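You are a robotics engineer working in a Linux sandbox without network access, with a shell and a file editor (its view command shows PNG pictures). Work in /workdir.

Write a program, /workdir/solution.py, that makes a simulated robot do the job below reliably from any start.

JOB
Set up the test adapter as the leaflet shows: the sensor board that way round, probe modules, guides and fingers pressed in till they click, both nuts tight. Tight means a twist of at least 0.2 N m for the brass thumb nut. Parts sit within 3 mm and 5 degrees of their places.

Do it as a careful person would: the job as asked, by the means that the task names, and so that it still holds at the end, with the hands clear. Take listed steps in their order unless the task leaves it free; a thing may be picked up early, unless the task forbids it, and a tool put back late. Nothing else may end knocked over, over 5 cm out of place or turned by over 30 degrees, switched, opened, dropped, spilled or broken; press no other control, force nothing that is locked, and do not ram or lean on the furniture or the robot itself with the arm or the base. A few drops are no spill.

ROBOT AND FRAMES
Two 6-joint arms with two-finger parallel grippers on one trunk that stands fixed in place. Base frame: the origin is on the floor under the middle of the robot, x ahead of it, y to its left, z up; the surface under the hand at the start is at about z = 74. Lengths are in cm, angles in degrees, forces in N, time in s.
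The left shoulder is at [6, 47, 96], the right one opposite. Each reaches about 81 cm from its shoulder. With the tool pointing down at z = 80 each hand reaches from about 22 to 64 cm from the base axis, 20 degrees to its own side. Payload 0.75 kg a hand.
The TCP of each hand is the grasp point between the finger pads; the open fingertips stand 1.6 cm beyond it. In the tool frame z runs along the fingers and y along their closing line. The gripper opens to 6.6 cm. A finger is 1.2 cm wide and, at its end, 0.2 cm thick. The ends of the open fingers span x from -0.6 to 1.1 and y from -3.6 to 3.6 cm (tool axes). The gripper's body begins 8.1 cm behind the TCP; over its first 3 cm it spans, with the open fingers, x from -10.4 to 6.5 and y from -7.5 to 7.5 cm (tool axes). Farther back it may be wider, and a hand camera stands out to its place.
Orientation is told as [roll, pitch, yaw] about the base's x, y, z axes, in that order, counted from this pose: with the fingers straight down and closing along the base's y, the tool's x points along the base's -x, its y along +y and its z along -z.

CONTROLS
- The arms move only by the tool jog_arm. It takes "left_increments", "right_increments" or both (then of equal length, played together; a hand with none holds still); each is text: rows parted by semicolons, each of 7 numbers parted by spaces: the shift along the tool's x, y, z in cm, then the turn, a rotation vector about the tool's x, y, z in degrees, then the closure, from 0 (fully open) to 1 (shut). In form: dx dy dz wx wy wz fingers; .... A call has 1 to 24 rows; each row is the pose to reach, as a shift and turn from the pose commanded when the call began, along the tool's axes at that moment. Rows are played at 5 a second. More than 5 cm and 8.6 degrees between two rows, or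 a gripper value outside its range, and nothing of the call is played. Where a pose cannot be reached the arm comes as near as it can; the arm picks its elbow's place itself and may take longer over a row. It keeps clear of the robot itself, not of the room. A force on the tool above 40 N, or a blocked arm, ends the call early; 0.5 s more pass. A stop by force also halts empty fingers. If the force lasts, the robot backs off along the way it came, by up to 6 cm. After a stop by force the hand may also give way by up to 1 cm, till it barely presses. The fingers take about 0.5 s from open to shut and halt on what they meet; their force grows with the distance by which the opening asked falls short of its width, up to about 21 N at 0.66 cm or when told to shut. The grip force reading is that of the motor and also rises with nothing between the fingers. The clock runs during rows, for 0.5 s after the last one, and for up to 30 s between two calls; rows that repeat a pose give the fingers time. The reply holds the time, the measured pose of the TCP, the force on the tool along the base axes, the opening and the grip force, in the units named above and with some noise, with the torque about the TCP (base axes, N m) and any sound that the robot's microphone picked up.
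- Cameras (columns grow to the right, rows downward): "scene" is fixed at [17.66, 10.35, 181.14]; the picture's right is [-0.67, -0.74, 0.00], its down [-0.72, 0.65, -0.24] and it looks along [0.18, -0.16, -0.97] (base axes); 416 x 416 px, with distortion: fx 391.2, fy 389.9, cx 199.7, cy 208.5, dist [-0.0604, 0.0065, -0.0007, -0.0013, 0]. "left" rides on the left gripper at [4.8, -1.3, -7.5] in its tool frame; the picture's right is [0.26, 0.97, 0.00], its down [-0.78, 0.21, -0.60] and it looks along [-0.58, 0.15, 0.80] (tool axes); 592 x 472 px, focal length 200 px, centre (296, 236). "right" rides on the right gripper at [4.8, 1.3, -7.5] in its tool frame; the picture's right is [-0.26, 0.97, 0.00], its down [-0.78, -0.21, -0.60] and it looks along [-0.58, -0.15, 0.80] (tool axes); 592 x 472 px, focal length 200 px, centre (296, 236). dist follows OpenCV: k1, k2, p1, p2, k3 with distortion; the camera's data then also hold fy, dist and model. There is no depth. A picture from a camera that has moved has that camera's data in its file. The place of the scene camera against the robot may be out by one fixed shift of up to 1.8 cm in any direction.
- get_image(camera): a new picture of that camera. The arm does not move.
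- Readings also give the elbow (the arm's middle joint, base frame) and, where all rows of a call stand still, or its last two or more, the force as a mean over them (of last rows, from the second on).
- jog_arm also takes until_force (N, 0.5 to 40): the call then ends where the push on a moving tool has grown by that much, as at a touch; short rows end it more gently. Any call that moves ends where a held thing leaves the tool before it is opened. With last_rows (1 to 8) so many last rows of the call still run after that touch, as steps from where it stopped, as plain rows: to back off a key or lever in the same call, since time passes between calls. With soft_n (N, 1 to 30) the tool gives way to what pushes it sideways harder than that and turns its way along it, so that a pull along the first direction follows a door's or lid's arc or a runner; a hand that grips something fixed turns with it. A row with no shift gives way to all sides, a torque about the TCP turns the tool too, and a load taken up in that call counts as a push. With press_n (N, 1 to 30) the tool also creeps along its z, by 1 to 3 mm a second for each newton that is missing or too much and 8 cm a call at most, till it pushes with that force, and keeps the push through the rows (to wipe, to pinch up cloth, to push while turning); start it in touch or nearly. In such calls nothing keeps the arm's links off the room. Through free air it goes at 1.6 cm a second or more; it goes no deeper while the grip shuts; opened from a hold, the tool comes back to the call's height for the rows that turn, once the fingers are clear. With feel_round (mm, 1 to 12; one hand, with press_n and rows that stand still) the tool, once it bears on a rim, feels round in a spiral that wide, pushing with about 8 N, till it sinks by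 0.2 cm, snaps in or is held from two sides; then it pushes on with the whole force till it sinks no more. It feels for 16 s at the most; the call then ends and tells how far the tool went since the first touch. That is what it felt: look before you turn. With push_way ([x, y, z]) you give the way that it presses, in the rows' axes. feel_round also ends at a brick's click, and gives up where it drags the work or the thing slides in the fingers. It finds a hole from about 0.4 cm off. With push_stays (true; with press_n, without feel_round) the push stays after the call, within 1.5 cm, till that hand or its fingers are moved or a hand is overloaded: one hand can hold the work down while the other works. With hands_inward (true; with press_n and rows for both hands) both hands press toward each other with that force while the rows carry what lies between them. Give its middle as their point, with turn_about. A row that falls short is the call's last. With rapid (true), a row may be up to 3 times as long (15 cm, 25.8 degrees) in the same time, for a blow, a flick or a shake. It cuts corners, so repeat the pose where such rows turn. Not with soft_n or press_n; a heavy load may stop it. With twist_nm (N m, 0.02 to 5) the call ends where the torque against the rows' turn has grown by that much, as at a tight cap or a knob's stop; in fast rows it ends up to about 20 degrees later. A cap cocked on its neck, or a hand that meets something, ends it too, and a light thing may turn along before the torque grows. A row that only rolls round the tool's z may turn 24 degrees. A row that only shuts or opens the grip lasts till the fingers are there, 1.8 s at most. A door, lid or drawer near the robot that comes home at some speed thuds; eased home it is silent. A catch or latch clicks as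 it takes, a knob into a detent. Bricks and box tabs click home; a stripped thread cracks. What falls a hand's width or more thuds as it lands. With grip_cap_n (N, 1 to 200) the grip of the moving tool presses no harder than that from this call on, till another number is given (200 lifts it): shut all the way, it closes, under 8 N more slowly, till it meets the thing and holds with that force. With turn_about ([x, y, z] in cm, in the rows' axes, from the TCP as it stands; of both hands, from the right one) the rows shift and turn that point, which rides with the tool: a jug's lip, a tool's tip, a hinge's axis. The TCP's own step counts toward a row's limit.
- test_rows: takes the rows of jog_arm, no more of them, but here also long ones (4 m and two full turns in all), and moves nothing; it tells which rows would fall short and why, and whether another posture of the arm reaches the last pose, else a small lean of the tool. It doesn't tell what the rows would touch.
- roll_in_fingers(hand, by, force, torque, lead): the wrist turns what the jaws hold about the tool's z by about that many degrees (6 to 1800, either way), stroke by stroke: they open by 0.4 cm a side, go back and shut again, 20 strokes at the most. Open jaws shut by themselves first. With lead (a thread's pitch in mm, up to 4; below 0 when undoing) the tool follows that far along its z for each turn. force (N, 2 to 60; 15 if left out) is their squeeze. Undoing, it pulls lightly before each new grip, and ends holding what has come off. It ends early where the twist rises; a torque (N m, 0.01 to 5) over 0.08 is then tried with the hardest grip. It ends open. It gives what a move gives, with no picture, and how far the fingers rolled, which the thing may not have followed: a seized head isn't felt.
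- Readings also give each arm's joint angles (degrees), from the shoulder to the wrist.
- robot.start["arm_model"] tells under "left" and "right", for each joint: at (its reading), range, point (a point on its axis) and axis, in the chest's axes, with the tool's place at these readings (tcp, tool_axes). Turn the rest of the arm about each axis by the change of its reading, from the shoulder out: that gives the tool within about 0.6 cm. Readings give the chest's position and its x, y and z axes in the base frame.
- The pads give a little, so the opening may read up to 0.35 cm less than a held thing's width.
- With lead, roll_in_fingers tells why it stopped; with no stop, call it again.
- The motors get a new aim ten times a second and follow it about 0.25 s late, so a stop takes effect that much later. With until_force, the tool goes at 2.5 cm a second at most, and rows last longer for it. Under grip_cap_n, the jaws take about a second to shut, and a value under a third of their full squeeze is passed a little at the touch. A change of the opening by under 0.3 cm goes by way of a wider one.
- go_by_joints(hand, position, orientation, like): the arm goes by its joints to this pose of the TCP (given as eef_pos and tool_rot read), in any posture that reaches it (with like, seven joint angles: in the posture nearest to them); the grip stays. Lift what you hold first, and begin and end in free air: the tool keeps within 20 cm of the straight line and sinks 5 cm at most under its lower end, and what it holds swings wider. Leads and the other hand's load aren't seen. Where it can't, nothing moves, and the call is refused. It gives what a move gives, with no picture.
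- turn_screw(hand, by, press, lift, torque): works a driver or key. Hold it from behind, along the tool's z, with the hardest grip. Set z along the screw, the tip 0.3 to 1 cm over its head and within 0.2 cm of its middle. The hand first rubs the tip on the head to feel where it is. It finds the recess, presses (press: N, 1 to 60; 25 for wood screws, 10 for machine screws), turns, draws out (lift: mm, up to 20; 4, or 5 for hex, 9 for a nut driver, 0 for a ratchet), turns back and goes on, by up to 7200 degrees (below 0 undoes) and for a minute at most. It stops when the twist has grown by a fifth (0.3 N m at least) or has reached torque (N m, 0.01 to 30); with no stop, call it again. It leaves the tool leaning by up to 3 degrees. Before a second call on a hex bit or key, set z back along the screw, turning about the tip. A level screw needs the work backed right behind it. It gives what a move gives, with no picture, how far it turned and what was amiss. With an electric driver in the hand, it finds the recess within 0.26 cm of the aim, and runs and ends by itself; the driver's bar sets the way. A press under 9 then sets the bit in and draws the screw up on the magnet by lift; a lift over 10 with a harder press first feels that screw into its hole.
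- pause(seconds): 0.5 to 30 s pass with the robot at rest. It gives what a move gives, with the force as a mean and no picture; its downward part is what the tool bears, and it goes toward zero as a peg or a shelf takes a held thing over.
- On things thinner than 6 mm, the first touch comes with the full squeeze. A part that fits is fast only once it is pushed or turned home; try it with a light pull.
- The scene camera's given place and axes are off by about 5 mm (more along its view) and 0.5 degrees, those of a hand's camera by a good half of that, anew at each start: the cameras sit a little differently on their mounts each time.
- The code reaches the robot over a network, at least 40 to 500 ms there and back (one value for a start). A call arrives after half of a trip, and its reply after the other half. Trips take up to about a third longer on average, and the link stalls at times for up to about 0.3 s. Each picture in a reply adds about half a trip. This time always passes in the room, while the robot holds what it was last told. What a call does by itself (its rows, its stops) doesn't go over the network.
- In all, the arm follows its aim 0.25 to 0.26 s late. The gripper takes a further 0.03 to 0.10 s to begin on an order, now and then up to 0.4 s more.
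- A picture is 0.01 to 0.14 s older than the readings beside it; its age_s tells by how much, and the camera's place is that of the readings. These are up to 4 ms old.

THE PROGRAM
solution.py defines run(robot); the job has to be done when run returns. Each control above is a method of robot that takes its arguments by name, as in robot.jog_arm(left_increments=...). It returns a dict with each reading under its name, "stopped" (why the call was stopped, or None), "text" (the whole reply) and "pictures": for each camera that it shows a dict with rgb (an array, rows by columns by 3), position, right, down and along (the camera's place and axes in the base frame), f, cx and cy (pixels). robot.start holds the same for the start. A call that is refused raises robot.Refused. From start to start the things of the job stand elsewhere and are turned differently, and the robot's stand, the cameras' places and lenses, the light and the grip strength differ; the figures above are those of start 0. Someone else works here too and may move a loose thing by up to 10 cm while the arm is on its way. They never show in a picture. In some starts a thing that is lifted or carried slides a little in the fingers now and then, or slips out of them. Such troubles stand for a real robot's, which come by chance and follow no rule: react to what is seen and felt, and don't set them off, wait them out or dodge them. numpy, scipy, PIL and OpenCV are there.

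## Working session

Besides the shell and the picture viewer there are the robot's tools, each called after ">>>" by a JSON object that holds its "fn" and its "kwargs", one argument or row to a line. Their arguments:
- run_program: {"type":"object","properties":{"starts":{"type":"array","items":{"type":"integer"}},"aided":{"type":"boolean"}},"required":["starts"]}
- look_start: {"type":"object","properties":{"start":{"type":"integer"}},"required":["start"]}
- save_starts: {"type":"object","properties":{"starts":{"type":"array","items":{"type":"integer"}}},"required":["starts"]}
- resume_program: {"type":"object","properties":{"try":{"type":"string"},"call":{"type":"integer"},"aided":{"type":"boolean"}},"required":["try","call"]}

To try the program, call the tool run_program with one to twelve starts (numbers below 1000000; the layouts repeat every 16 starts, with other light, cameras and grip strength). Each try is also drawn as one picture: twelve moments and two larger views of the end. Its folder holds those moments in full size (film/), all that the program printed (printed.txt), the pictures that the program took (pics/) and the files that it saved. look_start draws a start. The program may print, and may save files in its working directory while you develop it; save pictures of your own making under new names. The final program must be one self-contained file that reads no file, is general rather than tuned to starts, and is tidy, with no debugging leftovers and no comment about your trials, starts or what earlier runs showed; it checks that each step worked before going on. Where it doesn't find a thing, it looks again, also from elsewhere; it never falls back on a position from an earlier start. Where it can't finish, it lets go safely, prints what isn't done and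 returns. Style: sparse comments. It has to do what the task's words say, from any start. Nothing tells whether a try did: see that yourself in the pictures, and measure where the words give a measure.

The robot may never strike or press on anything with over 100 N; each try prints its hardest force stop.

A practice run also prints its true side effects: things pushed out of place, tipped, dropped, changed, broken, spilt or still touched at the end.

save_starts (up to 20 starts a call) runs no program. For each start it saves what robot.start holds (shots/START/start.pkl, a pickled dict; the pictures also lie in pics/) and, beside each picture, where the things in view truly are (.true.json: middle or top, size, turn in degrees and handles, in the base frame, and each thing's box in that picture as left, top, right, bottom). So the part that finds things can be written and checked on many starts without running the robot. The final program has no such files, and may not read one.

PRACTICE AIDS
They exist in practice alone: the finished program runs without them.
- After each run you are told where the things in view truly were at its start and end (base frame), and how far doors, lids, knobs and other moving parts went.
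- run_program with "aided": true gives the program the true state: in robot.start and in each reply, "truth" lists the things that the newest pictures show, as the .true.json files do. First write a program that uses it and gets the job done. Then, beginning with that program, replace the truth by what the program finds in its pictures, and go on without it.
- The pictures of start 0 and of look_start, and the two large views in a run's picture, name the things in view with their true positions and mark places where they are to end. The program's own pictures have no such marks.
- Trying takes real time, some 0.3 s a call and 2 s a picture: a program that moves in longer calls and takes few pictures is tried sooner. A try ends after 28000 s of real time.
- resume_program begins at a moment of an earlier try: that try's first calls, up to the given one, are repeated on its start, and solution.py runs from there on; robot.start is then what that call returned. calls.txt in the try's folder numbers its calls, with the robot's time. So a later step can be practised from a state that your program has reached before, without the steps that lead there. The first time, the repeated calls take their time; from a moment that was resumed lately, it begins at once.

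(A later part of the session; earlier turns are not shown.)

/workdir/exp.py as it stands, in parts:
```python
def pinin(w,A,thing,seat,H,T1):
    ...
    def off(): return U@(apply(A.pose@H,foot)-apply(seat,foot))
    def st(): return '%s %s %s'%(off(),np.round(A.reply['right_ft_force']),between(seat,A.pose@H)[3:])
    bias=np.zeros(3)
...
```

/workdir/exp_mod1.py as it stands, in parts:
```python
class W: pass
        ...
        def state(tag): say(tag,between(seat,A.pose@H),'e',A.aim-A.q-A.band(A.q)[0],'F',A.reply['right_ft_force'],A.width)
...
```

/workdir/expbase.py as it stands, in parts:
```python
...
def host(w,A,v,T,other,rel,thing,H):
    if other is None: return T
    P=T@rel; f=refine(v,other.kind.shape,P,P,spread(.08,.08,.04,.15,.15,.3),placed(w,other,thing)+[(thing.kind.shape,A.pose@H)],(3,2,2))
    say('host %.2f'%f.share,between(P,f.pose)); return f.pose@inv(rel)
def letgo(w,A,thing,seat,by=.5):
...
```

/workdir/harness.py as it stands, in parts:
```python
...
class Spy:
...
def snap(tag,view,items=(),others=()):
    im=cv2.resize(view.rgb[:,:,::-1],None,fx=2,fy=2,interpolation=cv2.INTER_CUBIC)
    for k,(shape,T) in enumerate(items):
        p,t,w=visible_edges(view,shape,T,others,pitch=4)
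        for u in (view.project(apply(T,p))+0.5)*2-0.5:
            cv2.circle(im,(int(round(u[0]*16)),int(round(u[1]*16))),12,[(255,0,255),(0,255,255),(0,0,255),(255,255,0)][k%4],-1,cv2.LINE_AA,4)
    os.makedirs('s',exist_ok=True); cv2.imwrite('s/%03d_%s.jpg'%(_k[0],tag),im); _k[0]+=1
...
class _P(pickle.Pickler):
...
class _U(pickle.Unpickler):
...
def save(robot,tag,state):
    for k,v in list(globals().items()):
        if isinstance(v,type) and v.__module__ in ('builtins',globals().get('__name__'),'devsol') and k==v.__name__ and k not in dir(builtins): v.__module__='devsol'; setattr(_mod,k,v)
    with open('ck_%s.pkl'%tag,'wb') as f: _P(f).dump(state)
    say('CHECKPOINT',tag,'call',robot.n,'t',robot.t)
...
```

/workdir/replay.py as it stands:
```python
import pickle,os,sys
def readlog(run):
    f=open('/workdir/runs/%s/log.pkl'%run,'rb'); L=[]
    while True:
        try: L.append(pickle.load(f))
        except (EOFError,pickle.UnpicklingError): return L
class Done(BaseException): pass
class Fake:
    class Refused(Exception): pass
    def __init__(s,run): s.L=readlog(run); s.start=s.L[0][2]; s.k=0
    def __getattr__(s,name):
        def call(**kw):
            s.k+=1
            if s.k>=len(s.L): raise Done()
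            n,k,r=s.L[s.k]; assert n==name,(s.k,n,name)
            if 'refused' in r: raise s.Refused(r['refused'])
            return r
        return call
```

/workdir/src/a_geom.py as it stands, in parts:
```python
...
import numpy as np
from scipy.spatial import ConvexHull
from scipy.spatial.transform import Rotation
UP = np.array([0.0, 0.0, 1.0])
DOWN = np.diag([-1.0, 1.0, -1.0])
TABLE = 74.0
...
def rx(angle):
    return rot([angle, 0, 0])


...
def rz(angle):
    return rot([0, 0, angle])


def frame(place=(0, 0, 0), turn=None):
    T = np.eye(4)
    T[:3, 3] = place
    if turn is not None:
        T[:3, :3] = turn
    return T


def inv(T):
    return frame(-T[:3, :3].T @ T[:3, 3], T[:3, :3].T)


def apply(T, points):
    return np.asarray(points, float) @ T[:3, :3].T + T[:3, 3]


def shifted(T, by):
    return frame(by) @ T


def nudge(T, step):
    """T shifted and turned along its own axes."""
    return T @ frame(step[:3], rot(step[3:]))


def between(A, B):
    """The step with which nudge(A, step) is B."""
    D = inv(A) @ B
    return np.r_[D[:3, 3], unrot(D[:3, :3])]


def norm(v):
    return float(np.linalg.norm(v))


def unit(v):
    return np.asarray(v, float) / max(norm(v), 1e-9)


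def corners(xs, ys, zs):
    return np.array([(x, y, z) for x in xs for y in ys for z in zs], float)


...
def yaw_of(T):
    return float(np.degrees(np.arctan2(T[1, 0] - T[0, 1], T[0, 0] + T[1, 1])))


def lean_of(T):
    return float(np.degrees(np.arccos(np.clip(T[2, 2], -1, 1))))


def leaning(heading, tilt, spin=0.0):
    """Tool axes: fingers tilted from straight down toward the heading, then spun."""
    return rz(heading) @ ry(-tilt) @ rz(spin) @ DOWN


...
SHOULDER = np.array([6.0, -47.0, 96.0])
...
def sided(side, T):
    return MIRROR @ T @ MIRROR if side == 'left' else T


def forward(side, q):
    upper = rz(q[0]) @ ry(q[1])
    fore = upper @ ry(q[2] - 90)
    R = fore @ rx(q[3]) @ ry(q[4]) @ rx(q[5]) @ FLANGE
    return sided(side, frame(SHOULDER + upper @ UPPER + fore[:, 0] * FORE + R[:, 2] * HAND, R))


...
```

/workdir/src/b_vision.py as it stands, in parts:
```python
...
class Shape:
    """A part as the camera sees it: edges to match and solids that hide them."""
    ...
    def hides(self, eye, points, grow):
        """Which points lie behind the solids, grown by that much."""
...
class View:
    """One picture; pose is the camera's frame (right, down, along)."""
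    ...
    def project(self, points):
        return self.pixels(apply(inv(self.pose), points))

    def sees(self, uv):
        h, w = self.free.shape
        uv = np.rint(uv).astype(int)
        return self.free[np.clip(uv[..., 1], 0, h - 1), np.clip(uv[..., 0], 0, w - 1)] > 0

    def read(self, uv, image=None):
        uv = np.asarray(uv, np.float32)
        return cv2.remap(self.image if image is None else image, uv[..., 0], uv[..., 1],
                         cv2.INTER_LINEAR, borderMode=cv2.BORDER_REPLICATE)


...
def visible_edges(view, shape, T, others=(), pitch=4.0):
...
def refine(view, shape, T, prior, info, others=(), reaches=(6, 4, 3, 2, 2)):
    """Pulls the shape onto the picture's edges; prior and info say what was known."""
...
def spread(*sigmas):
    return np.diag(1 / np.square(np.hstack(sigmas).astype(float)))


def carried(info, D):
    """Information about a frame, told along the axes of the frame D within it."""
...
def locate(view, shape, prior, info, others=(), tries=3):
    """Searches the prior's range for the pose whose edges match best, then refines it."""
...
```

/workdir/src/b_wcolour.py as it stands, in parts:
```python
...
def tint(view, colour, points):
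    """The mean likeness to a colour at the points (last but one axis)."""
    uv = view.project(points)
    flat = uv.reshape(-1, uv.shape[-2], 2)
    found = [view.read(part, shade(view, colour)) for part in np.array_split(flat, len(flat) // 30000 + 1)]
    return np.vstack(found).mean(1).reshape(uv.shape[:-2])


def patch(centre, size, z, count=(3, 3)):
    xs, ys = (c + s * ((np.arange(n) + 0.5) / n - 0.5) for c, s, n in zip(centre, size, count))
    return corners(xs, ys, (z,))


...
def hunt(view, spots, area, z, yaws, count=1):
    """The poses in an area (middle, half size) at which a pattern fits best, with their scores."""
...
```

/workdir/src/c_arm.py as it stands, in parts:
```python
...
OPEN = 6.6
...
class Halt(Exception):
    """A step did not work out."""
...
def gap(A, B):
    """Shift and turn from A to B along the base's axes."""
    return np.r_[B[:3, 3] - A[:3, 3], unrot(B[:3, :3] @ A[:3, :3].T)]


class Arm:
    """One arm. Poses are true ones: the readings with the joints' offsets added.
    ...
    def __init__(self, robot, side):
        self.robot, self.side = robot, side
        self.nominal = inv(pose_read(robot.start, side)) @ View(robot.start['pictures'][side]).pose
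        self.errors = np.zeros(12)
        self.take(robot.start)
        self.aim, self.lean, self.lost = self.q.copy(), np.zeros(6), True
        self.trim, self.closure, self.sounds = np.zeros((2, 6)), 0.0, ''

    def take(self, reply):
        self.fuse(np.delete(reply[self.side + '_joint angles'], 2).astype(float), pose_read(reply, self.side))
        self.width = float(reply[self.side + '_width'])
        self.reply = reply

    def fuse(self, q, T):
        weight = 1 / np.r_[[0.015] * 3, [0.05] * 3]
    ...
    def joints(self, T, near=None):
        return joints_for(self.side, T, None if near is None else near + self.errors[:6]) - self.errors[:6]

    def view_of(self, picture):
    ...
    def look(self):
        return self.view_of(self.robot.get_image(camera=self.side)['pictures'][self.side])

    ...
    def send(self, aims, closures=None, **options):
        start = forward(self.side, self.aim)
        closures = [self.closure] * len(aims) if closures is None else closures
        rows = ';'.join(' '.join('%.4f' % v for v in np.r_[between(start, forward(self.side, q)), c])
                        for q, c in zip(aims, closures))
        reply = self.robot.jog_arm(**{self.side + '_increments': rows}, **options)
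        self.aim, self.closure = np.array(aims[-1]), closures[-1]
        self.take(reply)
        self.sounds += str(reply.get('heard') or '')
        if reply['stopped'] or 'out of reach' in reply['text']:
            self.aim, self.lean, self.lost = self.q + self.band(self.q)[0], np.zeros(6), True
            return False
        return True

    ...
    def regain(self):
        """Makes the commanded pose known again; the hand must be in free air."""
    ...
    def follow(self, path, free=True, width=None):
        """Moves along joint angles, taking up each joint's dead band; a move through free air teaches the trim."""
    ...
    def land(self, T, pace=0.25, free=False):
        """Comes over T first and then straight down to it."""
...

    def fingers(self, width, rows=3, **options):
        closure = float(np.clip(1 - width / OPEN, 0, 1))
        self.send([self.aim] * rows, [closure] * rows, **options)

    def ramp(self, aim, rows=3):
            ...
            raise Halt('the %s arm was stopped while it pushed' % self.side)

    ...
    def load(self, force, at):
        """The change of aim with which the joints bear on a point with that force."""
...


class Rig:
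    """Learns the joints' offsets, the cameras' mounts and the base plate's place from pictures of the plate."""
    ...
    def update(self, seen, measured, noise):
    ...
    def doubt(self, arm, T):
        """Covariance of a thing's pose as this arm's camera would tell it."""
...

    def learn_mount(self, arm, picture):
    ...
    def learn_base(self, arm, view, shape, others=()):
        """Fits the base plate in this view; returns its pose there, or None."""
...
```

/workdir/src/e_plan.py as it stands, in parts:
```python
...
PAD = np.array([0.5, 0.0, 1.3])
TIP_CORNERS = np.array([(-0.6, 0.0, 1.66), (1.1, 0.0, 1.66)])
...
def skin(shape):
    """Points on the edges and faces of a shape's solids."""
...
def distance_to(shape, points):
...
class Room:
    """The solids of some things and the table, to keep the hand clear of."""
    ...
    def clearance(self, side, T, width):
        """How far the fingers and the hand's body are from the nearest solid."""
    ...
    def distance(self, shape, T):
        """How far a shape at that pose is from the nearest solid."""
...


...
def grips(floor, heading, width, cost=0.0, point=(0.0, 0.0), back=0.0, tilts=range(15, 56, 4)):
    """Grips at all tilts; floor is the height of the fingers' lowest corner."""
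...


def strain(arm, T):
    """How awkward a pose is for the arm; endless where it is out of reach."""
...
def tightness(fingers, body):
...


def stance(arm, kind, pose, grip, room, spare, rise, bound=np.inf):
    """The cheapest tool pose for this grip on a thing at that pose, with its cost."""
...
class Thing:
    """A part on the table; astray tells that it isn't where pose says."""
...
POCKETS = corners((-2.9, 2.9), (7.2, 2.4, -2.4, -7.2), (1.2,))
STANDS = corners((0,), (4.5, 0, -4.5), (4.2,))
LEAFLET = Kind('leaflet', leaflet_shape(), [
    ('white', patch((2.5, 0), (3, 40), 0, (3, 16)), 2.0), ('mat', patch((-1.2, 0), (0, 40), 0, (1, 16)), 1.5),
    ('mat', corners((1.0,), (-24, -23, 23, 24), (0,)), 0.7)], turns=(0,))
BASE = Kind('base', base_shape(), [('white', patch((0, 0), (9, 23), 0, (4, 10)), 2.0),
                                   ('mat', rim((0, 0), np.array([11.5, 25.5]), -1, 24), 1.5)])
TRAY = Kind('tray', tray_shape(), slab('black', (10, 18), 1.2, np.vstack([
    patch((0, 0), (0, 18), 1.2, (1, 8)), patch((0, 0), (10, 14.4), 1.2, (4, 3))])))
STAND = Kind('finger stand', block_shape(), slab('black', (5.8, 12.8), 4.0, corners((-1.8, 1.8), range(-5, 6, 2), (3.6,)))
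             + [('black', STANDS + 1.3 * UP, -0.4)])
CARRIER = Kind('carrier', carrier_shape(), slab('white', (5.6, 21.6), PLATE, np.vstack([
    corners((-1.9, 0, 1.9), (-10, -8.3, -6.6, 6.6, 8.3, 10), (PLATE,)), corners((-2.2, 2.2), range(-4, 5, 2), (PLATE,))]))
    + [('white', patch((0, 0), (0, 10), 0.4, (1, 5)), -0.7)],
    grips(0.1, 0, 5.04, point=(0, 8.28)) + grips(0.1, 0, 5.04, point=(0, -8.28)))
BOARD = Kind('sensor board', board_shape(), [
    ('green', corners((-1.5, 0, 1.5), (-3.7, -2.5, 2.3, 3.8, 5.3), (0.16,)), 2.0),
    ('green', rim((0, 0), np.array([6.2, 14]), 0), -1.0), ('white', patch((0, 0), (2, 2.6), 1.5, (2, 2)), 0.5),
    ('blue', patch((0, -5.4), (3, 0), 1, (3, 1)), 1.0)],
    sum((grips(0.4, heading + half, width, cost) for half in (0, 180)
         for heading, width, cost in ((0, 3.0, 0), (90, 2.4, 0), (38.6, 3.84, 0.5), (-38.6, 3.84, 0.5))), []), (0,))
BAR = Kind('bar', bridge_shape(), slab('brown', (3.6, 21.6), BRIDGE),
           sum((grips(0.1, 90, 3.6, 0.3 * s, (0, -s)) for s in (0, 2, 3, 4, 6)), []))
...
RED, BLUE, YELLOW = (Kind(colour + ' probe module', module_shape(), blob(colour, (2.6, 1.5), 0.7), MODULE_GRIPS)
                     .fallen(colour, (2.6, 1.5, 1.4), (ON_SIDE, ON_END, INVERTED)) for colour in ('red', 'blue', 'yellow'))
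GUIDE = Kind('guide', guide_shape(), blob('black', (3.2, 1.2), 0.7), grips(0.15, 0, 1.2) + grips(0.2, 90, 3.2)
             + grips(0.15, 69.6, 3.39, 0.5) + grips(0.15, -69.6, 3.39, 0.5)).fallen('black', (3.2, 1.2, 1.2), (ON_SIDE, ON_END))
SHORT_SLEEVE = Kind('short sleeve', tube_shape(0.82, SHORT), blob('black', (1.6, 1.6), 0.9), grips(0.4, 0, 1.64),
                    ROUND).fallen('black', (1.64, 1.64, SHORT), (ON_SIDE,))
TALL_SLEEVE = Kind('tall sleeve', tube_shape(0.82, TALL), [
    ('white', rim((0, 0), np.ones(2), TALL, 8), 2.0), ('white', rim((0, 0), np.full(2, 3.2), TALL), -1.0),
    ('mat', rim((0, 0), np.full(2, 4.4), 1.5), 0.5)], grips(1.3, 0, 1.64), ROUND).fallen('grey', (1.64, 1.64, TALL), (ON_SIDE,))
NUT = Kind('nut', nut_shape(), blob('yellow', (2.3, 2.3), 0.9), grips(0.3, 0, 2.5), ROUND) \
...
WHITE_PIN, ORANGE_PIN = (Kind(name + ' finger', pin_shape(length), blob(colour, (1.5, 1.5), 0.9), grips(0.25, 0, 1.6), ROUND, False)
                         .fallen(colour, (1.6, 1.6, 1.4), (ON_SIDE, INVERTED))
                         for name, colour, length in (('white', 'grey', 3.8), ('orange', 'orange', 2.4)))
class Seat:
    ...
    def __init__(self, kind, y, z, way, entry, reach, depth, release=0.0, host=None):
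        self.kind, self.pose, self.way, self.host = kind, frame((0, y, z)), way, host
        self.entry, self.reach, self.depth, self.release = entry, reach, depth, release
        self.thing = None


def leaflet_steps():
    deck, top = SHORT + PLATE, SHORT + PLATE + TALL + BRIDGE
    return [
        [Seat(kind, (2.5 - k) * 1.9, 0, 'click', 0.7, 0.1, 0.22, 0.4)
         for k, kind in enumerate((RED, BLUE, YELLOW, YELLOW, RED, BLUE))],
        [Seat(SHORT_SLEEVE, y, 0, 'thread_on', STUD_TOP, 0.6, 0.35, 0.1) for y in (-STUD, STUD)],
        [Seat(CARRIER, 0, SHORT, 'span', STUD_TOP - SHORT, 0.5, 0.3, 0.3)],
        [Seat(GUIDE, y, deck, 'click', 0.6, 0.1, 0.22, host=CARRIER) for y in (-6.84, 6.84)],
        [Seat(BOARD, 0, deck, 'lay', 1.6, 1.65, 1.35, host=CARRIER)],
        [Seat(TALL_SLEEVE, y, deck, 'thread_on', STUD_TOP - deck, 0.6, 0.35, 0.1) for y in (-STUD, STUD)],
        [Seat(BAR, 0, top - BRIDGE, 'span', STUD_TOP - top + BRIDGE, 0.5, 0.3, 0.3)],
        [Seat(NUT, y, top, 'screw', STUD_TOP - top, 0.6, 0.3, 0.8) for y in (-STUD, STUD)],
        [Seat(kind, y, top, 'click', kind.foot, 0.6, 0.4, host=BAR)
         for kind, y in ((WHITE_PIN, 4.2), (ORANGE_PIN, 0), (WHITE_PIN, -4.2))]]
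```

```bash
cd /workdir && python3 - <<'EOF'
s=open('src/c_arm.py').read()
s=s.replace('''        self.errors = np.zeros(12)
        self.take(robot.start)''','''        self.errors, self.sounds = np.zeros(12), ''
        self.take(robot.start)''').replace("self.trim, self.closure, self.sounds = np.zeros((2, 6)), 0.0, ''","self.trim, self.closure = np.zeros((2, 6)), 0.0")
s=s.replace('''        self.reply = reply

''','''        self.sounds += str(reply.get('heard') or '')
        self.reply = reply

''').replace('''        self.take(reply)
        self.sounds += str(reply.get('heard') or '')
''','''        self.take(reply)
''')
s=s.replace('''    def fingers(self, width, rows=3, **options):
        closure = float(np.clip(1 - width / OPEN, 0, 1))
        self.send([self.aim] * rows, [closure] * rows, **options)
''','''    def fingers(self, width, rows=3):
        closure = float(np.clip(1 - width / OPEN, 0, 1))
        self.send([self.aim] * rows, [closure] * rows)
''')
open('src/c_arm.py','w').write(s)
EOF
cat > src/f_bench.py <<'EOF'


# ---------------------------------------------------------- finding the parts

WORK_AREA = ((53.0, -5.0), (28.0, 52.0))
ASIDE = frame((24, -56, 100), leaning(-25, 5))
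BASE_VIEWS = (((-6.5, -10, 16), 30, 15), ((-4.5, -4, 14), 0, 35), ((-1.5, -12, 12), 80, 30))
SWEEP = ((48, -11), (48, 6), (50, -30), (66, -36), (50, 26), (34, -22), (34, -2), (34, 20), (64, 22), (45, -48))
TOPS = {TRAY: 1.2, STAND: 4.2, BASE: 0.0, CARRIER: PLATE, BOARD: 0.16, BAR: BRIDGE}
RACK = TABLE + 1.2


class Bench:
    """Keeps track of the things on the table, looks for them, and leads the hands clear of them."""

    def __init__(self, robot):
        self.robot, self.things = robot, []
        self.arms = [Arm(robot, 'left'), Arm(robot, 'right')]
        self.hold = self.active = self.rig = self.scene = None
        self.scene_shift = np.zeros(3)

    def every(self, kind):
        return [thing for thing in self.things if thing.kind is kind]

    def placed(self, *skip):
        skip += (self.hold.thing,) if self.hold else ()
        return [(thing.kind.shape, thing.pose) for thing in self.things
                if thing not in skip and not thing.astray and not (thing.holder and thing.holder.astray)]

    def in_view(self, *skip):
        return self.placed(*skip) + ([(self.hold.thing.kind.shape, self.hold.place)] if self.hold else [])

    def go(self, arm, T):
        """Travels to T at the lowest height that keeps the hand and its load clear."""
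        if self.active not in (None, arm):
            self.go(self.active, sided(self.active.side, ASIDE))
        self.active = arm
        if arm.lost:
            arm.regain()
        room, hold = Room(self.placed()), self.hold
        parts = [TIP_CORNERS] + ([apply(hold.pose, skin(hold.thing.kind.shape)[::5])] if hold else [])
        hang = max(pose[2, 3] - apply(pose, np.vstack(parts))[:, 2].min() for pose in (arm.pose, T))

        def leeway(q):
            pose = forward(arm.side, q + arm.errors[:6])
            fingers, body = room.clearance(arm.side, pose, arm.width)
            return min(fingers, body - 0.3, room.distance(hold.thing.kind.shape, pose @ hold.pose) if hold else 1.0)

        wanted = min(1.0, leeway(arm.q) - 0.1, leeway(arm.joints(T)) - 0.1)
        close = norm(gap(arm.pose, T)[:2]) < 3 and norm(gap(arm.pose, T)[3:]) < 20
        best = -np.inf, None
        for floor in (0.0, 81.0, 83.5, 86.0, 89.0, 94.0)[not close:]:
            path = arm.way(T, floor + hang)
            least = min(leeway((a + b) / 2) for a, b in zip(path, path[1:]))
            least = min([least] + [leeway(q) for q in path])
            best = (least, path) if least > best[0] + 0.1 else best
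            if least >= wanted:
                break
        dbg('go', arm.side, T[:3, 3], 'floor', floor, 'least %.2f wanted %.2f' % (best[0], wanted), len(path))
        if best[0] < min(wanted, 0.0) - 0.2:
            raise Halt('the %s hand has no free way' % arm.side)
        arm.follow(best[1])

    def overview(self):
        """A scene picture with both arms out of the way."""
        if self.active:
            self.go(self.active, sided(self.active.side, ASIDE))
        self.active = None
        self.scene = View(self.robot.get_image(camera='scene')['pictures']['scene'])
        self.scene.pose = shifted(self.scene.pose, self.scene_shift)
        return self.scene

    def vantage(self, place, height=21.0):
        """Takes a hand camera over that place on the table; returns the arm, or None if it is out of reach."""
        for arm in sorted(self.arms, key=lambda a: norm(sided(a.side, frame(SHOULDER))[:2, 3] - place) - 8 * (a is self.active)):
            way = unit(np.r_[place - sided(arm.side, frame(SHOULDER))[:2, 3], 0])
            for tilt in (5, 12, 19, 26, 33):
                R = leaning(np.degrees(np.arctan2(way[1], way[0])), tilt)
                eye = np.r_[place, TABLE + height] - way * height * np.tan(np.radians(tilt + 17))
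                T = frame(eye - R @ arm.nominal[:3, 3], R)
                if strain(arm, T) < 2.5 and min(Room(self.placed()).clearance(arm.side, T, OPEN)) > 1.5:
                    arm.fingers(OPEN, 1)
                    self.go(arm, T)
                    return arm
        return None

    def outlooks(self, places):
        for place in places:
            arm = self.vantage(np.array(place, float))
            if arm:
                yield arm, arm.look(), (place, (14, 14))

    def supports(self, kind, area):
        """The levels on which a thing may lie in that area: height, part of the area, and what carries it."""
        levels = [(TABLE, area, None)] + ([(RACK, area, None)] if kind in (CARRIER, BOARD, BAR) else [])
        for thing in self.things:
            if thing.kind in TOPS and not thing.astray and kind not in (TRAY, STAND):
                outline = apply(thing.pose, skin(thing.kind.shape))[:, :2]
                low = np.maximum(outline.min(0), np.subtract(*area))
                high = np.minimum(outline.max(0), np.add(*area))
                if (high > low).all():
                    levels.append((thing.pose[2, 3] + TOPS[thing.kind], ((low + high) / 2, (high - low) / 2), thing))
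        return levels

    def proposals(self, view, kind, area, rests, levels):
        """Poses at which the colours fit a thing of that kind and no known thing is in the way, best first."""
        others, found = self.placed(), []
        room, middle = Room(others), skin(kind.shape).mean(0, keepdims=True)
        for rest in rests:
            yaws = np.arange(0, max(rest.span, 1), 6 if np.ptp(skin(kind.shape)) > 10 else 15)
            for z, part, support in levels:
                for score, level in hunt(view, rest.spots, part, z, yaws, 5):
                    pose = level @ rest.pose
                    under = apply(inv(support.pose), level[:3, 3][None]) if support else None
                    if support and distance_to(support.kind.shape, under)[0] > 0.3:
                        continue
                    hidden = any(shape.hides(apply(inv(T), view.pose[:3, 3]), apply(inv(T) @ pose, middle), 0)[0]
                                 for shape, T in others)
                    if score > 0.55 and not hidden and room.distance(kind.shape, shifted(pose, 0.3 * UP)) > -0.35:
                        found.append((score, rest, pose))
        return sorted(found, key=lambda option: -option[0])

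    def fit(self, arm, view, shape, pose, rest, own, others):
        """Fits a shape that lies near that pose; own is the doubt about it in its level frame."""
        cov = self.rig.doubt(arm, pose) + np.linalg.inv(carried(spread(own), rest.pose))
        return locate(view, shape, pose, np.linalg.inv(cov), others)

    def spot(self, arm, view, kind, area, rests, levels):
        """The thing of that kind that colours and edges bear out best in a hand camera's view, or None."""
        best = 1.2, None
        for score, rest, pose in self.proposals(view, kind, area, rests, levels)[:7]:
            turn = 0.01 if not rest.span else 3 if kind in TOPS else 9
            fit = self.fit(arm, view, kind.shape, pose, rest, (0.35, 0.35, 0.05, 0.5, 0.5, turn), self.placed())
            dbg('  cand', kind.name, kind.rests.index(rest), pose[:3, 3], 'score %.2f share %.2f n %d' % (score, fit.share, fit.count))
            if fit.share > 0.35 and fit.count > 5 and score + fit.share > best[0]:
                best = score + fit.share, (rest, fit.pose)
        dbg(snap('spot', view, [(kind.shape, best[1][1])] if best[1] else []))
        return best[1]

    def shift(self, thing, pose):
        """Moves a thing in the record, with what it holds."""
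        for other in self.things:
            if other.holder is thing:
                other.pose = pose @ inv(thing.pose) @ other.pose
        thing.pose = pose

    def find(self, thing):
        """Looks for a thing that has gone astray: near its last place first, then all over the table."""
        kind, last = thing.kind, thing.pose[:2, 3]
        around = [last + step for step in ((0, 0), (-9, 0), (0, -10), (0, 10), (7, 0))]
        for arm, view, area in self.outlooks(around + sorted(SWEEP, key=lambda place: norm(place - last))):
            found = self.spot(arm, view, kind, area, kind.rests, self.supports(kind, area))
            if found:
                thing.rest, thing.astray = found[0], False
                self.shift(thing, min((found[1] @ turn for turn in kind.turns[:1 if kind.round else 2]),
                                      key=lambda T: norm(between(thing.pose, T)[3:])))
                return
        raise Halt('the %s is nowhere to be seen' % kind.name)

    def sight(self, arm, thing):
        """Measures a thing, with its holder, from close by; marks it as astray if it isn't there."""
        view, main = arm.look(), thing.holder or thing
        shape, kids = Shape().add(main.kind.shape), [other for other in self.things if other.holder is main]
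        for kid in kids:
            shape.add(kid.kind.shape, apply(inv(main.pose), kid.pose[:3, 3]))
        tip, turn = (0.12 if main.rest is main.kind.rests[0] else 2.0), (2.0 if main.kind in TOPS else 6.0)
        fit = self.fit(arm, view, shape, main.pose, main.rest,
                       (0.6, 0.6, 0.04, tip, tip, turn if main.rest.span else 0.01), self.placed(main, *kids))
        colour, points, _ = thing.rest.spots[0]
        pose = fit.pose @ inv(main.pose) @ thing.pose
        points = apply(pose @ inv(thing.rest.pose), points)
        points = points[view.sees(view.project(points))]
        match = tint(view, colour, points[None])[0] if len(points) else 0.0
        dbg('sight', thing.kind.name, 'share %.2f n %d tint %.2f' % (fit.share, fit.count, match), between(main.pose, fit.pose), snap('sight', view, [(shape, fit.pose)]))
        if fit.share < (0.42 if kids or main.kind in TOPS else 0.3) or (match < 0.2 and not kids):
            main.astray = True
            raise Halt('the %s is not where it was' % main.kind.name)
        self.shift(main, fit.pose)
        if match < 0.2:
            thing.astray, thing.holder = True, None
            raise Halt('the %s is not in its holder' % thing.kind.name)

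    def calibrate(self, base):
        self.rig = Rig(self.arms, base)
        for arm in self.arms:
            known, good = self.rig.learn_mount(arm, self.robot.start['pictures'][arm.side]), 0
            for place, heading, tilt in BASE_VIEWS * 2:
                T = sided(arm.side, frame(place, leaning(heading, tilt)))
                self.go(arm, shifted(T, self.rig.base()[:3, 3]))
                picture = self.robot.get_image(camera=arm.side)['pictures'][arm.side]
                known = known or self.rig.learn_mount(arm, picture)
                good += self.rig.learn_base(arm, arm.view_of(picture), BASE.shape) is not None
                dbg('calib', arm.side, known, good, arm.errors, self.rig.state[24:])
                if good == len(BASE_VIEWS):
                    break
            if good < 2:
                raise Halt('the %s camera cannot make out the base plate' % arm.side)
        self.scene_shift = (self.rig.base()[:3, 3] - base[:3, 3]) * [1, 1, 0]
        self.scene.pose = shifted(self.scene.pose, self.scene_shift)

    def add(self, kind, pose, rest=None):
        thing = Thing(kind, pose if kind.round or len(kind.turns) < 2 or abs(yaw_of(pose)) < 90 else pose @ kind.turns[1])
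        thing.rest = rest or thing.rest
        self.things.append(thing)
        dbg('found', kind.name, pose[:3, 3], '%.1f' % yaw_of(thing.pose))
        return thing

    def fill(self, view, holder, places, kinds, height):
        """Shares the kinds out among a holder's places by the colours seen there."""
        spots = apply(holder.pose, places[:, None] + patch((0, 0), (1.0, 1.0), height))
        match = np.array([tint(view, kind.rests[0].spots[0][0], spots) for kind in kinds])
        for k, i in zip(*linear_sum_assignment(-match)):
            self.things.append(Thing(kinds[k], holder.pose @ frame(places[i]), holder))
        dbg('fill', [(kinds[k].name[:3], i, '%.2f' % match[k, i]) for k, i in zip(*linear_sum_assignment(-match))])

    def survey(self):
        """Finds the base plate, calibrates the arms on it, and finds every part."""
        for arm in self.arms:
            self.go(arm, sided(arm.side, ASIDE))
        for _ in range(3):
            found = self.proposals(self.overview(), BASE, WORK_AREA, BASE.rests, [(TABLE, WORK_AREA, None)])
            if found and found[0][0] > 0.8:
                break
        if not found:
            raise Halt('the base plate is nowhere to be seen')
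        base = self.add(BASE, found[0][2])
        self.calibrate(base.pose)
        base.pose = self.rig.base()
        missing = [LEAFLET, TRAY, STAND, CARRIER, BOARD, BAR, NUT, NUT]
        for kind in list(missing):
            z = RACK if kind in (CARRIER, BOARD, BAR) else TABLE
            found = self.proposals(self.scene, kind, WORK_AREA, kind.rests[:1], [(z, WORK_AREA, None)])
            dbg('scene', kind.name, ['%.2f' % f[0] for f in found])
            if found and found[0][0] > 0.8:
                self.stock(self.scene, self.add(kind, found[0][2]))
                missing.remove(kind)
        missing = [kind for kind in missing if kind is not LEAFLET] + 2 * [SHORT_SLEEVE] + 2 * [TALL_SLEEVE]
        dbg(snap('scene', self.scene, self.placed()))
        for arm, view, area in self.outlooks(SWEEP):
            for kind in list(missing):
                levels = [(RACK if kind in (CARRIER, BOARD, BAR) else TABLE, area, None)]
                found = self.spot(arm, view, kind, area, kind.rests[:1], levels)
                if found:
                    self.stock(view, self.add(kind, found[1]))
                    missing.remove(kind)
            if not missing:
                return
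        raise Halt('not found: ' + ', '.join(kind.name for kind in missing))

    def stock(self, view, thing):
        if thing.kind is TRAY:
            self.fill(view, thing, POCKETS, 2 * [RED, BLUE, YELLOW, GUIDE], 0.9)
        if thing.kind is STAND:
            self.fill(view, thing, STANDS, [WHITE_PIN, WHITE_PIN, ORANGE_PIN], 1.2)
EOF
cat > src/g_hands.py <<'EOF'


# ------------------------------------------------------- picking and carrying

class Hold:
    """A planned or made grip on a thing; pose is the thing's in the tool's frame, and goal where it is to go.

    With a rest, the goal is a place on the table on the way; without, it is the seat in the base plate's frame.
    """

    def __init__(self, arm, thing, grip, source, goal, rest=None):
        self.arm, self.thing, self.grip, self.source, self.goal, self.rest = arm, thing, grip, source, goal, rest
        self.pose = inv(grip.pose)

    @property
    def place(self):
        return self.arm.pose @ self.pose

    def tool(self, T):
        return T @ inv(self.pose)


class Hands(Bench):
    """Chooses grips, picks things up and puts them down."""

    def stances(self, thing, pose, grips, spare, rise):
        """For each arm and grip that suit the thing at that pose: the cost and the tool's pose."""
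        room = Room(self.placed(thing) + [(thing.kind.shape, pose)])
        found = {(arm, grip): stance(arm, thing.kind, pose, grip, room, spare, rise) for arm in self.arms for grip in grips}
        return {key: (cost + key[1].cost, T) for key, (cost, T) in found.items() if T is not None}

    def cheapest(self, thing, pose, ends, spare, bound=np.inf):
        """Of the grips that suit one end of a move, the best for the thing at that pose too."""
        room, best = Room(self.placed(thing) + [(thing.kind.shape, pose)]), (bound, None)
        for (arm, grip), (cost, there) in sorted(ends.items(), key=lambda item: item[1][0]):
            if cost < best[0]:
                more, here = stance(arm, thing.kind, pose, grip, room, spare, 4, best[0] - cost)
                best = (cost + more, (arm, grip, here, there)) if here is not None else best
        return best if best[1] else (np.inf, None)

    def free_places(self, thing, rest):
        """Poses on the bare mat, well clear of the other things."""
        room, poses = Room(self.placed(thing)), []
        outline = apply(rest.pose, skin(thing.kind.shape)[::7]) * [1, 1, 0]
        outline = np.vstack([outline + step for step in corners((-1.5, 1.5), (-1.5, 1.5), (0,))])
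        for place in corners(np.arange(29, 52, 4.4), np.arange(-30, 31, 5), (TABLE,)):
            for yaw in range(0, max(rest.span, 1), 30):
                level = frame(place, rz(yaw))
                if apply(level, outline)[:, 0].min() > 23 and tint(self.scene, 'mat', apply(level, outline)[None])[0] > 0.9 \
                        and room.distance(thing.kind.shape, level @ rest.pose) > 3.5:
                    poses.append(level @ rest.pose)
        return poses

    def plan(self, thing, seat):
        """The next move of a thing: to its seat, or else to a place on the table from which it can go there."""
        base = self.rig.base()
        goal = base @ shifted(seat.pose, seat.release * UP)
        at_seat = {thing.rest: self.stances(thing, goal, thing.rest.grips, 0.3, seat.entry + 1.6 - seat.release)}
        cost, direct = self.cheapest(thing, thing.pose, at_seat[thing.rest], 1.2)
        dbg('plan', thing.kind.name, 'direct %.2f' % cost, direct and (direct[0].side, direct[1].heading, direct[1].tilt))
        best = None
        if direct:
            arm, grip, source, there = direct
            best = Hold(arm, thing, grip, source, shifted(inv(base) @ there @ inv(grip.pose), -seat.release * UP))
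        if cost < 5:
            return best
        cost, at_source = cost - 2.5, self.stances(thing, thing.pose, thing.rest.grips, 1.2, 4)
        for rest in [rest for rest in thing.kind.rests if rest.steady and at_source]:
            if rest not in at_seat:
                at_seat[rest] = self.stances(thing, goal, rest.grips, 0.3, seat.entry + 1.6 - seat.release)
            for pose in self.free_places(thing, rest) if at_seat[rest] else ():
                way = 0.02 * (norm(pose[:2, 3] - thing.pose[:2, 3]) + norm(pose[:2, 3] - goal[:2, 3]))
                second = way + self.cheapest(thing, pose, at_seat[rest], 1.2, cost - way)[0]
                first, move = self.cheapest(thing, pose, at_source, 1.2, cost - second) if second < cost else (0, None)
                if move:
                    arm, grip, there, source = move
                    cost, best = first + second, Hold(arm, thing, grip, source, there @ inv(grip.pose), rest)
            if best and best.rest:
                break
        if best is None:
            raise Halt('no grip leads the %s to its seat' % thing.kind.name)
        dbg('  staged %.2f' % cost, best.arm.side, best.grip.heading, best.grip.tilt, best.goal[:3, 3], '%.0f' % yaw_of(best.goal))
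        return best

    def touch_down(self, arm, T):
        """Comes down to T through free air, a second time if it ends too far off."""
        arm.land(T, 0.4, True)
        if norm(gap(arm.pose, T)[:3]) > 0.14:
            dbg('  reland', gap(arm.pose, T))
            miss = gap(arm.pose, T)[:3]
            arm.rise(T, 1.3)
            arm.land(shifted(T, 0.4 * miss), 0.3)

    def pick(self, hold, lift):
        arm, thing, grip = hold.arm, hold.thing, hold.grip
        own, planned = inv(thing.pose) @ hold.source, hold.source
        arm.fingers(min(grip.width + 1.2, OPEN), 1)
        T = planned
        for _ in range(2):
            self.go(arm, shifted(T, 4 * UP))
            self.sight(arm, thing)
            T, before = thing.pose @ own, T
            if norm(gap(before, T)[:2]) < 0.9:
                break
        if strain(arm, T) == np.inf or min(Room(self.placed()).clearance(arm.side, T, grip.width + 1.0)) < -0.25:
            raise Halt('the %s needs another grip' % thing.kind.name)
        self.touch_down(arm, T)
        arm.fingers(0, 4)
        dbg('grip', '%.2f of %.2f' % (arm.width, grip.width), gap(arm.pose, T))
        if not -0.5 < arm.width - grip.width < 0.25:
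            arm.fingers(min(grip.width + 1.2, OPEN))
            thing.astray, thing.holder = arm.width < 0.5, thing.holder
            raise Halt('the grip on the %s went wrong' % thing.kind.name)
        hold.pose = shifted(inv(grip.pose), (apply(inv(arm.pose) @ T, PAD) - PAD) * [1, 0, 1])
        self.hold, thing.holder = hold, None
        arm.move(shifted(arm.pose, lift * UP), 1.5)
        self.inspect(arm.look())

    def inspect(self, view):
        """Measures how the thing sits between the pads, where it can slide and pivot."""
        hold, pad = self.hold, frame(PAD)
        if hold.arm.width < hold.grip.width - 0.9:
            raise Halt('the %s has left the fingers' % hold.thing.kind.name)
        own = hold.grip.pose @ pad
        prior = nudge(pad, between(pad, hold.pose @ own) * [1, 0, 1, 0, 1, 0]) @ inv(own)
        fits = []
        for slide, pivot in ((0.12, 3.0), (0.4, 10.0)):
            cov = np.linalg.inv(carried(spread(slide, 0.03, slide, 0.25, pivot, 0.25), inv(pad) @ prior))
            cov[5, 5] += 4.0 * (hold.grip.heading % 90 != 0)
            fits.append(locate(view, hold.thing.kind.shape, hold.arm.pose @ prior, np.linalg.inv(cov), self.placed()))
        fit = fits[fits[1].share > fits[0].share + 0.1 and fits[1].count > fits[0].count]
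        hold.pose = inv(hold.arm.pose) @ fit.pose
        dbg('  held %.2f %.2f n %d' % (fits[0].share, fits[1].share, fit.count), between(pad, hold.pose @ own), hold.arm.width, snap('held', view, [(hold.thing.kind.shape, fit.pose)]))

    def let_go(self, pose, spare):
        """Opens the fingers by that much and draws the hand back; the thing is then at that pose."""
        hold, arm = self.hold, self.hold.arm
        arm.fingers(min(hold.grip.width + spare, OPEN))
        hold.thing.pose, hold.thing.rest, self.hold = pose, hold.rest or hold.thing.kind.rests[0], None
        arm.move(shifted(arm.pose, 2 * UP - 2 * arm.pose[:3, 2]), 1.5)

    def put_down(self):
        hold, arm = self.hold, self.hold.arm
        self.go(arm, hold.tool(shifted(hold.goal, 2.5 * UP)))
        self.inspect(arm.look())
        T = hold.tool(hold.goal)
        T = shifted(T, max(0.0, TABLE - apply(T, TIP_CORNERS)[:, 2].min()) * UP)
        arm.land(shifted(T, -0.12 * UP))
        dbg('put', gap(arm.pose, T), arm.reply[arm.side + '_ft_force'])
        self.let_go(shifted(hold.goal, (hold.place - hold.goal)[:3, 3] * [1, 1, 0]), 1.2)

    def set_aside(self):
        """Puts the held thing on the table, as near as the grip allows."""
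        hold = self.hold
        ends = {(hold.arm, hold.grip): (0.0, None)}
        for rest in hold.thing.kind.rests:
            for pose in sorted(self.free_places(hold.thing, rest), key=lambda T: norm(gap(T, hold.place)[:2])):
                move = self.cheapest(hold.thing, pose, ends, 1.2, 6.0)[1]
                if move:
                    hold.goal, hold.rest = move[2] @ inv(hold.grip.pose), rest
                    return self.put_down()
        raise Halt('there is no room for the %s' % hold.thing.kind.name)

    def recover(self):
        """Brings the hand into free air after a mishap and notes whether it still holds anything."""
        arm, hold = self.active, self.hold
        if arm is None:
            return
        arm.take(self.robot.pause(seconds=1.0))
        if hold and arm.width < hold.grip.width - 0.9:
            hold.thing.pose, hold.thing.astray, self.hold = hold.place, True, None
        on_stud = self.hold and norm(hold.place[:2, 3] - self.rig.base()[:2, 3]) < 11
        rise = self.rig.base()[2, 3] + STUD_TOP + hold.thing.kind.foot + 1.2 - hold.place[2, 3] if on_stud else 0
        arm.move(shifted(arm.pose, np.clip(max(rise, 83 - arm.pose[2, 3]), 1.5, 11) * UP), 1.2)
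        if self.hold:
            self.inspect(arm.look())
EOF
cat > src/h_job.py <<'EOF'


# -------------------------------------------------------------------- the job

PROBES = ((0, 0), (0, 0), (0, 0), (-0.1, 0), (0.1, 0), (0, 0.1), (0, -0.1), (-0.2, 0), (0.2, 0), (0, 0.2), (0, -0.2))
NAIL = np.array([1.0, 0.0, 1.68])
TIGHT = 0.3


class Job(Hands):
    """Carries out the leaflet's steps."""

    def line_up(self, arm, view, seat):
        """The base plate's pose in this view, told by the part that has the seat's hole."""
        base = self.every(BASE)[0]
        T = self.rig.learn_base(arm, view, BASE.shape, self.in_view(base))
        T = self.rig.base() if T is None else T
        for thing in self.things:
            thing.pose = self.rig.base() @ inv(base.pose) @ thing.pose if thing.done else thing.pose
        base.pose = self.rig.base()
        dbg('  base', between(base.pose, T))
        if seat.host:
            host = self.every(seat.host)[0]
            own = inv(base.pose) @ host.pose
            fit = refine(view, host.kind.shape, T @ own, T @ own, spread(0.1, 0.1, 0.04, 0.15, 0.15, 0.3),
                         self.in_view(host), (4, 3, 2, 2))
            dbg('  host %.2f' % fit.share, between(T @ own, fit.pose))
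            T = fit.pose @ inv(own) if fit.share > 0.4 else T
        return T

    def take_aim(self, seat):
        """Measures the held part and its seat in one picture; returns the part's goal."""
        view = self.hold.arm.look()
        goal = self.line_up(self.hold.arm, view, seat) @ self.hold.goal
        self.inspect(view)
        return goal

    def offset(self, goal, point):
        return apply(self.hold.place, point) - apply(goal, point)

    def enter(self, seat, foot, tipped=np.eye(4)):
        """Pecks with the part's foot till it sinks into its hole; returns the goal and the sideways aim.

        The first landing stays in the air and only shows where the arm comes to rest.
        """
        hold, arm = self.hold, self.hold.arm
        self.go(arm, hold.tool(shifted(self.rig.base() @ hold.goal @ tipped, (seat.entry + 1.5) * UP)))
        out, bias = arm.outward(), np.zeros(3)
        goal = self.take_aim(seat)
        for k, probe in enumerate(PROBES):
            aim, height = probe @ np.array([out, np.cross(UP, out)]), seat.entry + (-seat.reach if k else 0.45)
            T = hold.tool(shifted(goal @ tipped, aim - bias + height * UP))
            arm.rise(T, seat.entry + 1.4 - height)
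            arm.land(T)
            miss, start = (self.offset(goal, foot) - aim) * [1, 1, 0], arm.aim
            dbg('land', k, probe, 'miss', np.array([miss @ out, miss @ np.cross(UP, out)]), 'z %.2f' % (self.offset(goal, foot)[2] - seat.entry), arm.reply[arm.side + '_ft_force'][2], between(goal @ tipped, hold.place)[3:])
            if k and seat.reach < seat.depth and (norm(miss) < 0.15 or self.offset(goal, foot)[2] < seat.entry - 0.15):
                for down, outward in ((4, 0), (5, -4), (5, 3), (8, 0)):
                    if self.offset(goal, foot)[2] > seat.entry - seat.depth:
                        arm.ramp(start + arm.load(outward * out - down * UP, goal[:3, 3]))
                        dbg('   push', down, outward, self.offset(goal, foot) - seat.entry * UP, arm.reply[arm.side + '_ft_force'][2])
            felt = self.offset(goal, foot)[2] < seat.entry - seat.depth
            goal = self.take_aim(seat)
            dbg('   seen', self.offset(goal, foot) - seat.entry * UP)
            if arm.clicked() or felt and self.offset(goal, foot)[2] < seat.entry - seat.depth + 0.12 \
                    and norm(self.offset(goal, foot)[:2]) < 0.45:
                return goal, aim - bias
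            bias += (0.6 if k else 0.8) * miss
        raise Halt('the %s does not go into its hole' % seat.kind.name)

    def lower(self, goal, aside, height):
        """Leads the held part down its studs or hole, as far as it goes freely."""
        hold, arm = self.hold, self.hold.arm
        start = hold.place[2, 3] - goal[2, 3]
        for h in np.linspace(start, height, int(max(start - height, 0) / 1.6) + 2)[1:]:
            arm.move(hold.tool(shifted(goal, aside + h * UP)), 0.6, False)
            dbg('  lower %.2f' % h, gap(goal, hold.place), arm.reply[arm.side + '_ft_force'])
            if hold.place[2, 3] - goal[2, 3] > h + 0.6:
                return

    def bear(self, arm, point, most, travel):
        """Pushes down ever harder till it clicks, or the hand has sunk that far; then eases off."""
        start, floor = arm.q + arm.offset(arm.q, arm.lean), arm.pose[2, 3] - travel
        for force in range(4, most + 1, 2):
            if arm.clicked() or arm.pose[2, 3] < floor:
                break
            arm.ramp(start + arm.load(-force * UP, point), 2)
            dbg('   bear', force, '%.2f' % (arm.pose[2, 3] - floor - travel), arm.reply[arm.side + '_ft_force'])
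        arm.ramp(arm.q + arm.offset(arm.q, arm.lean) + arm.load(-1.5 * UP, point), 2)

    def click(self, seat):
        hold, arm = self.hold, self.hold.arm
        goal, aside = self.enter(seat, -seat.kind.foot * UP)
        if seat.entry > 1.5:
            self.lower(goal, aside, 0.3)
        height = hold.place[2, 3] - goal[2, 3]
        if Room(self.placed()).clearance(arm.side, hold.tool(goal), arm.width)[0] > 0.03:
            self.bear(arm, goal[:3, 3], 14, height + 0.3)
        else:
            self.bear(arm, goal[:3, 3], 4, height - seat.release)
        self.let_go(goal, 0.5)

    def thread_on(self, seat):
        goal, aside = self.enter(seat, np.zeros(3))
        self.lower(goal, aside, seat.release)
        self.let_go(goal, 0.8)

    def lay(self, seat):
        self.let_go(self.enter(seat, np.zeros(3))[0], 0.8)

    def span(self, seat):
        """Puts a plate on both studs: the hole near the hand first, then the far one."""
        hold, arm = self.hold, self.hold.arm
        side = 1 if apply(hold.grip.pose, PAD - (0, 0, 2))[1] > 0 else -1
        hinge = frame((0, side * STUD, 0))

        def tipped(lift, swing=0.0):
            return hinge @ frame(turn=rz(swing) @ rx(-side * lift)) @ inv(hinge)

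        goal, aside = self.enter(seat, hinge[:3, 3], tipped(3))
        bias = 0.0
        for swing in (0, 0, 0.6, -0.6, 1.2, -1.2, 1.8, -1.8):
            arm.move(hold.tool(shifted(goal @ tipped(2.5, swing - bias), aside + (seat.entry - 0.7) * UP)), 0.5, False)
            arm.move(hold.tool(shifted(goal @ tipped(-0.3, swing - bias), aside + (seat.entry - 0.8) * UP)), 0.5, False)
            bias += 0.6 * (between(goal, hold.place)[5] - swing)
            goal = self.take_aim(seat)
            dbg('level', swing, '%.2f' % bias, self.offset(goal, hinge[:3, 3]) - seat.entry * UP, self.offset(goal, -hinge[:3, 3]) - seat.entry * UP)
            if self.offset(goal, -hinge[:3, 3])[2] < seat.entry - 0.4:
                self.lower(goal, aside, seat.release)
                return self.let_go(goal, 0.5)
        raise Halt('the %s does not go over the far stud' % seat.kind.name)

    def examine(self, seat):
        """Looks at a part that was let go over its seat; returns its pose in the seat's frame."""
        thing, arm = seat.thing, self.active
        if arm is None or norm(gap(arm.pose, thing.pose)[:2]) > 16:
            arm = self.vantage(thing.pose[:2, 3], 22.0)
        view = arm.look()
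        thing.astray = True
        goal = self.line_up(arm, view, seat) @ seat.pose
        goal = min((goal @ turn for turn in thing.kind.turns), key=lambda T: norm(between(T, thing.pose)[3:]))
        tip, turn = (1.5, 0.7) if thing.kind in TOPS else (3.0, 0.01 if thing.kind.round else 3.0)
        tries = [(0.0, 0.2)] + [(h, 0.35) for h in np.arange(0.5, seat.entry + 0.3, 0.7)]
        fits = [locate(view, thing.kind.shape, shifted(goal, h * UP), spread(0.1, 0.1, up, tip, tip, turn), self.placed())
                for h, up in tries]
        fit = max(fits, key=lambda f: min(1.0, f.count / 8) * f.share + 0.07 * (f is fits[0]))
        dbg('examine', ['%.2f' % f.share for f in fits], '%d' % fit.count, between(goal, fit.pose), arm.sounds, snap('examine', view, [(thing.kind.shape, fit.pose)]))
        if fit.share < 0.3:
            seat.filled = False
            raise Halt('the %s is not on its seat' % thing.kind.name)
        thing.pose, thing.astray = fit.pose, False
        return inv(goal) @ fit.pose

    def press(self, seat, spot, most):
        """Presses on a spot of a part with the shut fingers."""
        thing = seat.thing
        room, point, options = Room(self.placed(thing)), apply(thing.pose, spot), []
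        for arm in self.arms:
            for heading in range(-180, 180, 15):
                for tilt in range(15, 48, 4):
                    R = leaning(heading, tilt)
                    T = frame(point - R @ NAIL, R)
                    options.append((max(strain(arm, T), strain(arm, shifted(T, 2 * UP))) + (tilt / 35) ** 4
                                    + (arm is not self.active), arm, T))
        options = sorted(options, key=lambda option: option[0])[:40]
        cost, arm, T = min(((cost + tightness(*np.subtract(room.clearance(arm.side, shifted(T, -0.4 * UP), 0.0), 0.15)), arm, T)
                            for cost, arm, T in options), key=lambda option: option[0])
        dbg('press', arm.side, '%.2f' % cost, '%.0f %.0f' % (yaw_of(T @ frame(turn=DOWN)), 180 - lean_of(T)))
        if cost == np.inf:
            raise Halt('no finger gets to the %s' % thing.kind.name)
        arm.sounds = ''
        self.go(arm, shifted(T, 2.2 * UP))
        arm.fingers(0.0)
        self.examine(seat)
        T = frame(apply(thing.pose, spot) - T[:3, :3] @ NAIL, T[:3, :3])
        arm.rise(T, 1.6)
        arm.land(shifted(T, 0.45 * UP))
        T = shifted(T, 0.8 * gap(arm.pose, T)[:3] * [1, 1, 0])
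        arm.rise(T, 1.4)
        arm.land(shifted(T, -0.1 * UP))
        dbg('  touch', gap(T, arm.pose), arm.reply[arm.side + '_ft_force'])
        self.bear(arm, apply(thing.pose, spot), most, 1.6)
        arm.move(shifted(arm.pose, 2 * UP - 1.5 * arm.pose[:3, 2]), 1.0)
        clicked = arm.clicked()
        arm.fingers(3.0)
        return clicked

    def finish(self, seat):
        """Checks a part that was let go, and presses it home where it stands proud or hasn't clicked."""
        kind, clicked = seat.kind, self.active is not None and self.active.clicked()
        top = skin(kind.shape)[:, 2].max()
        for attempt in range(4):
            off = self.examine(seat)
            if kind is NUT:
                return self.tighten(seat)
            ends = [np.array([0, y, BRIDGE if kind is BAR else PLATE]) for y in (-7.7, 7.7)] if seat.way == 'span' \
                else [np.array([0.5 if seat.way == 'thread_on' else 0, 0, top])]
            high = max(ends, key=lambda spot: apply(off, spot)[2])
            level = apply(off, high)[2] - high[2] < 0.25 and lean_of(off) < 4.5 + 3 * (kind not in TOPS)
            if norm(off[:2, 3]) > 0.5:
                break
            if (clicked or level and attempt > 1) if seat.way == 'click' else level:
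                return
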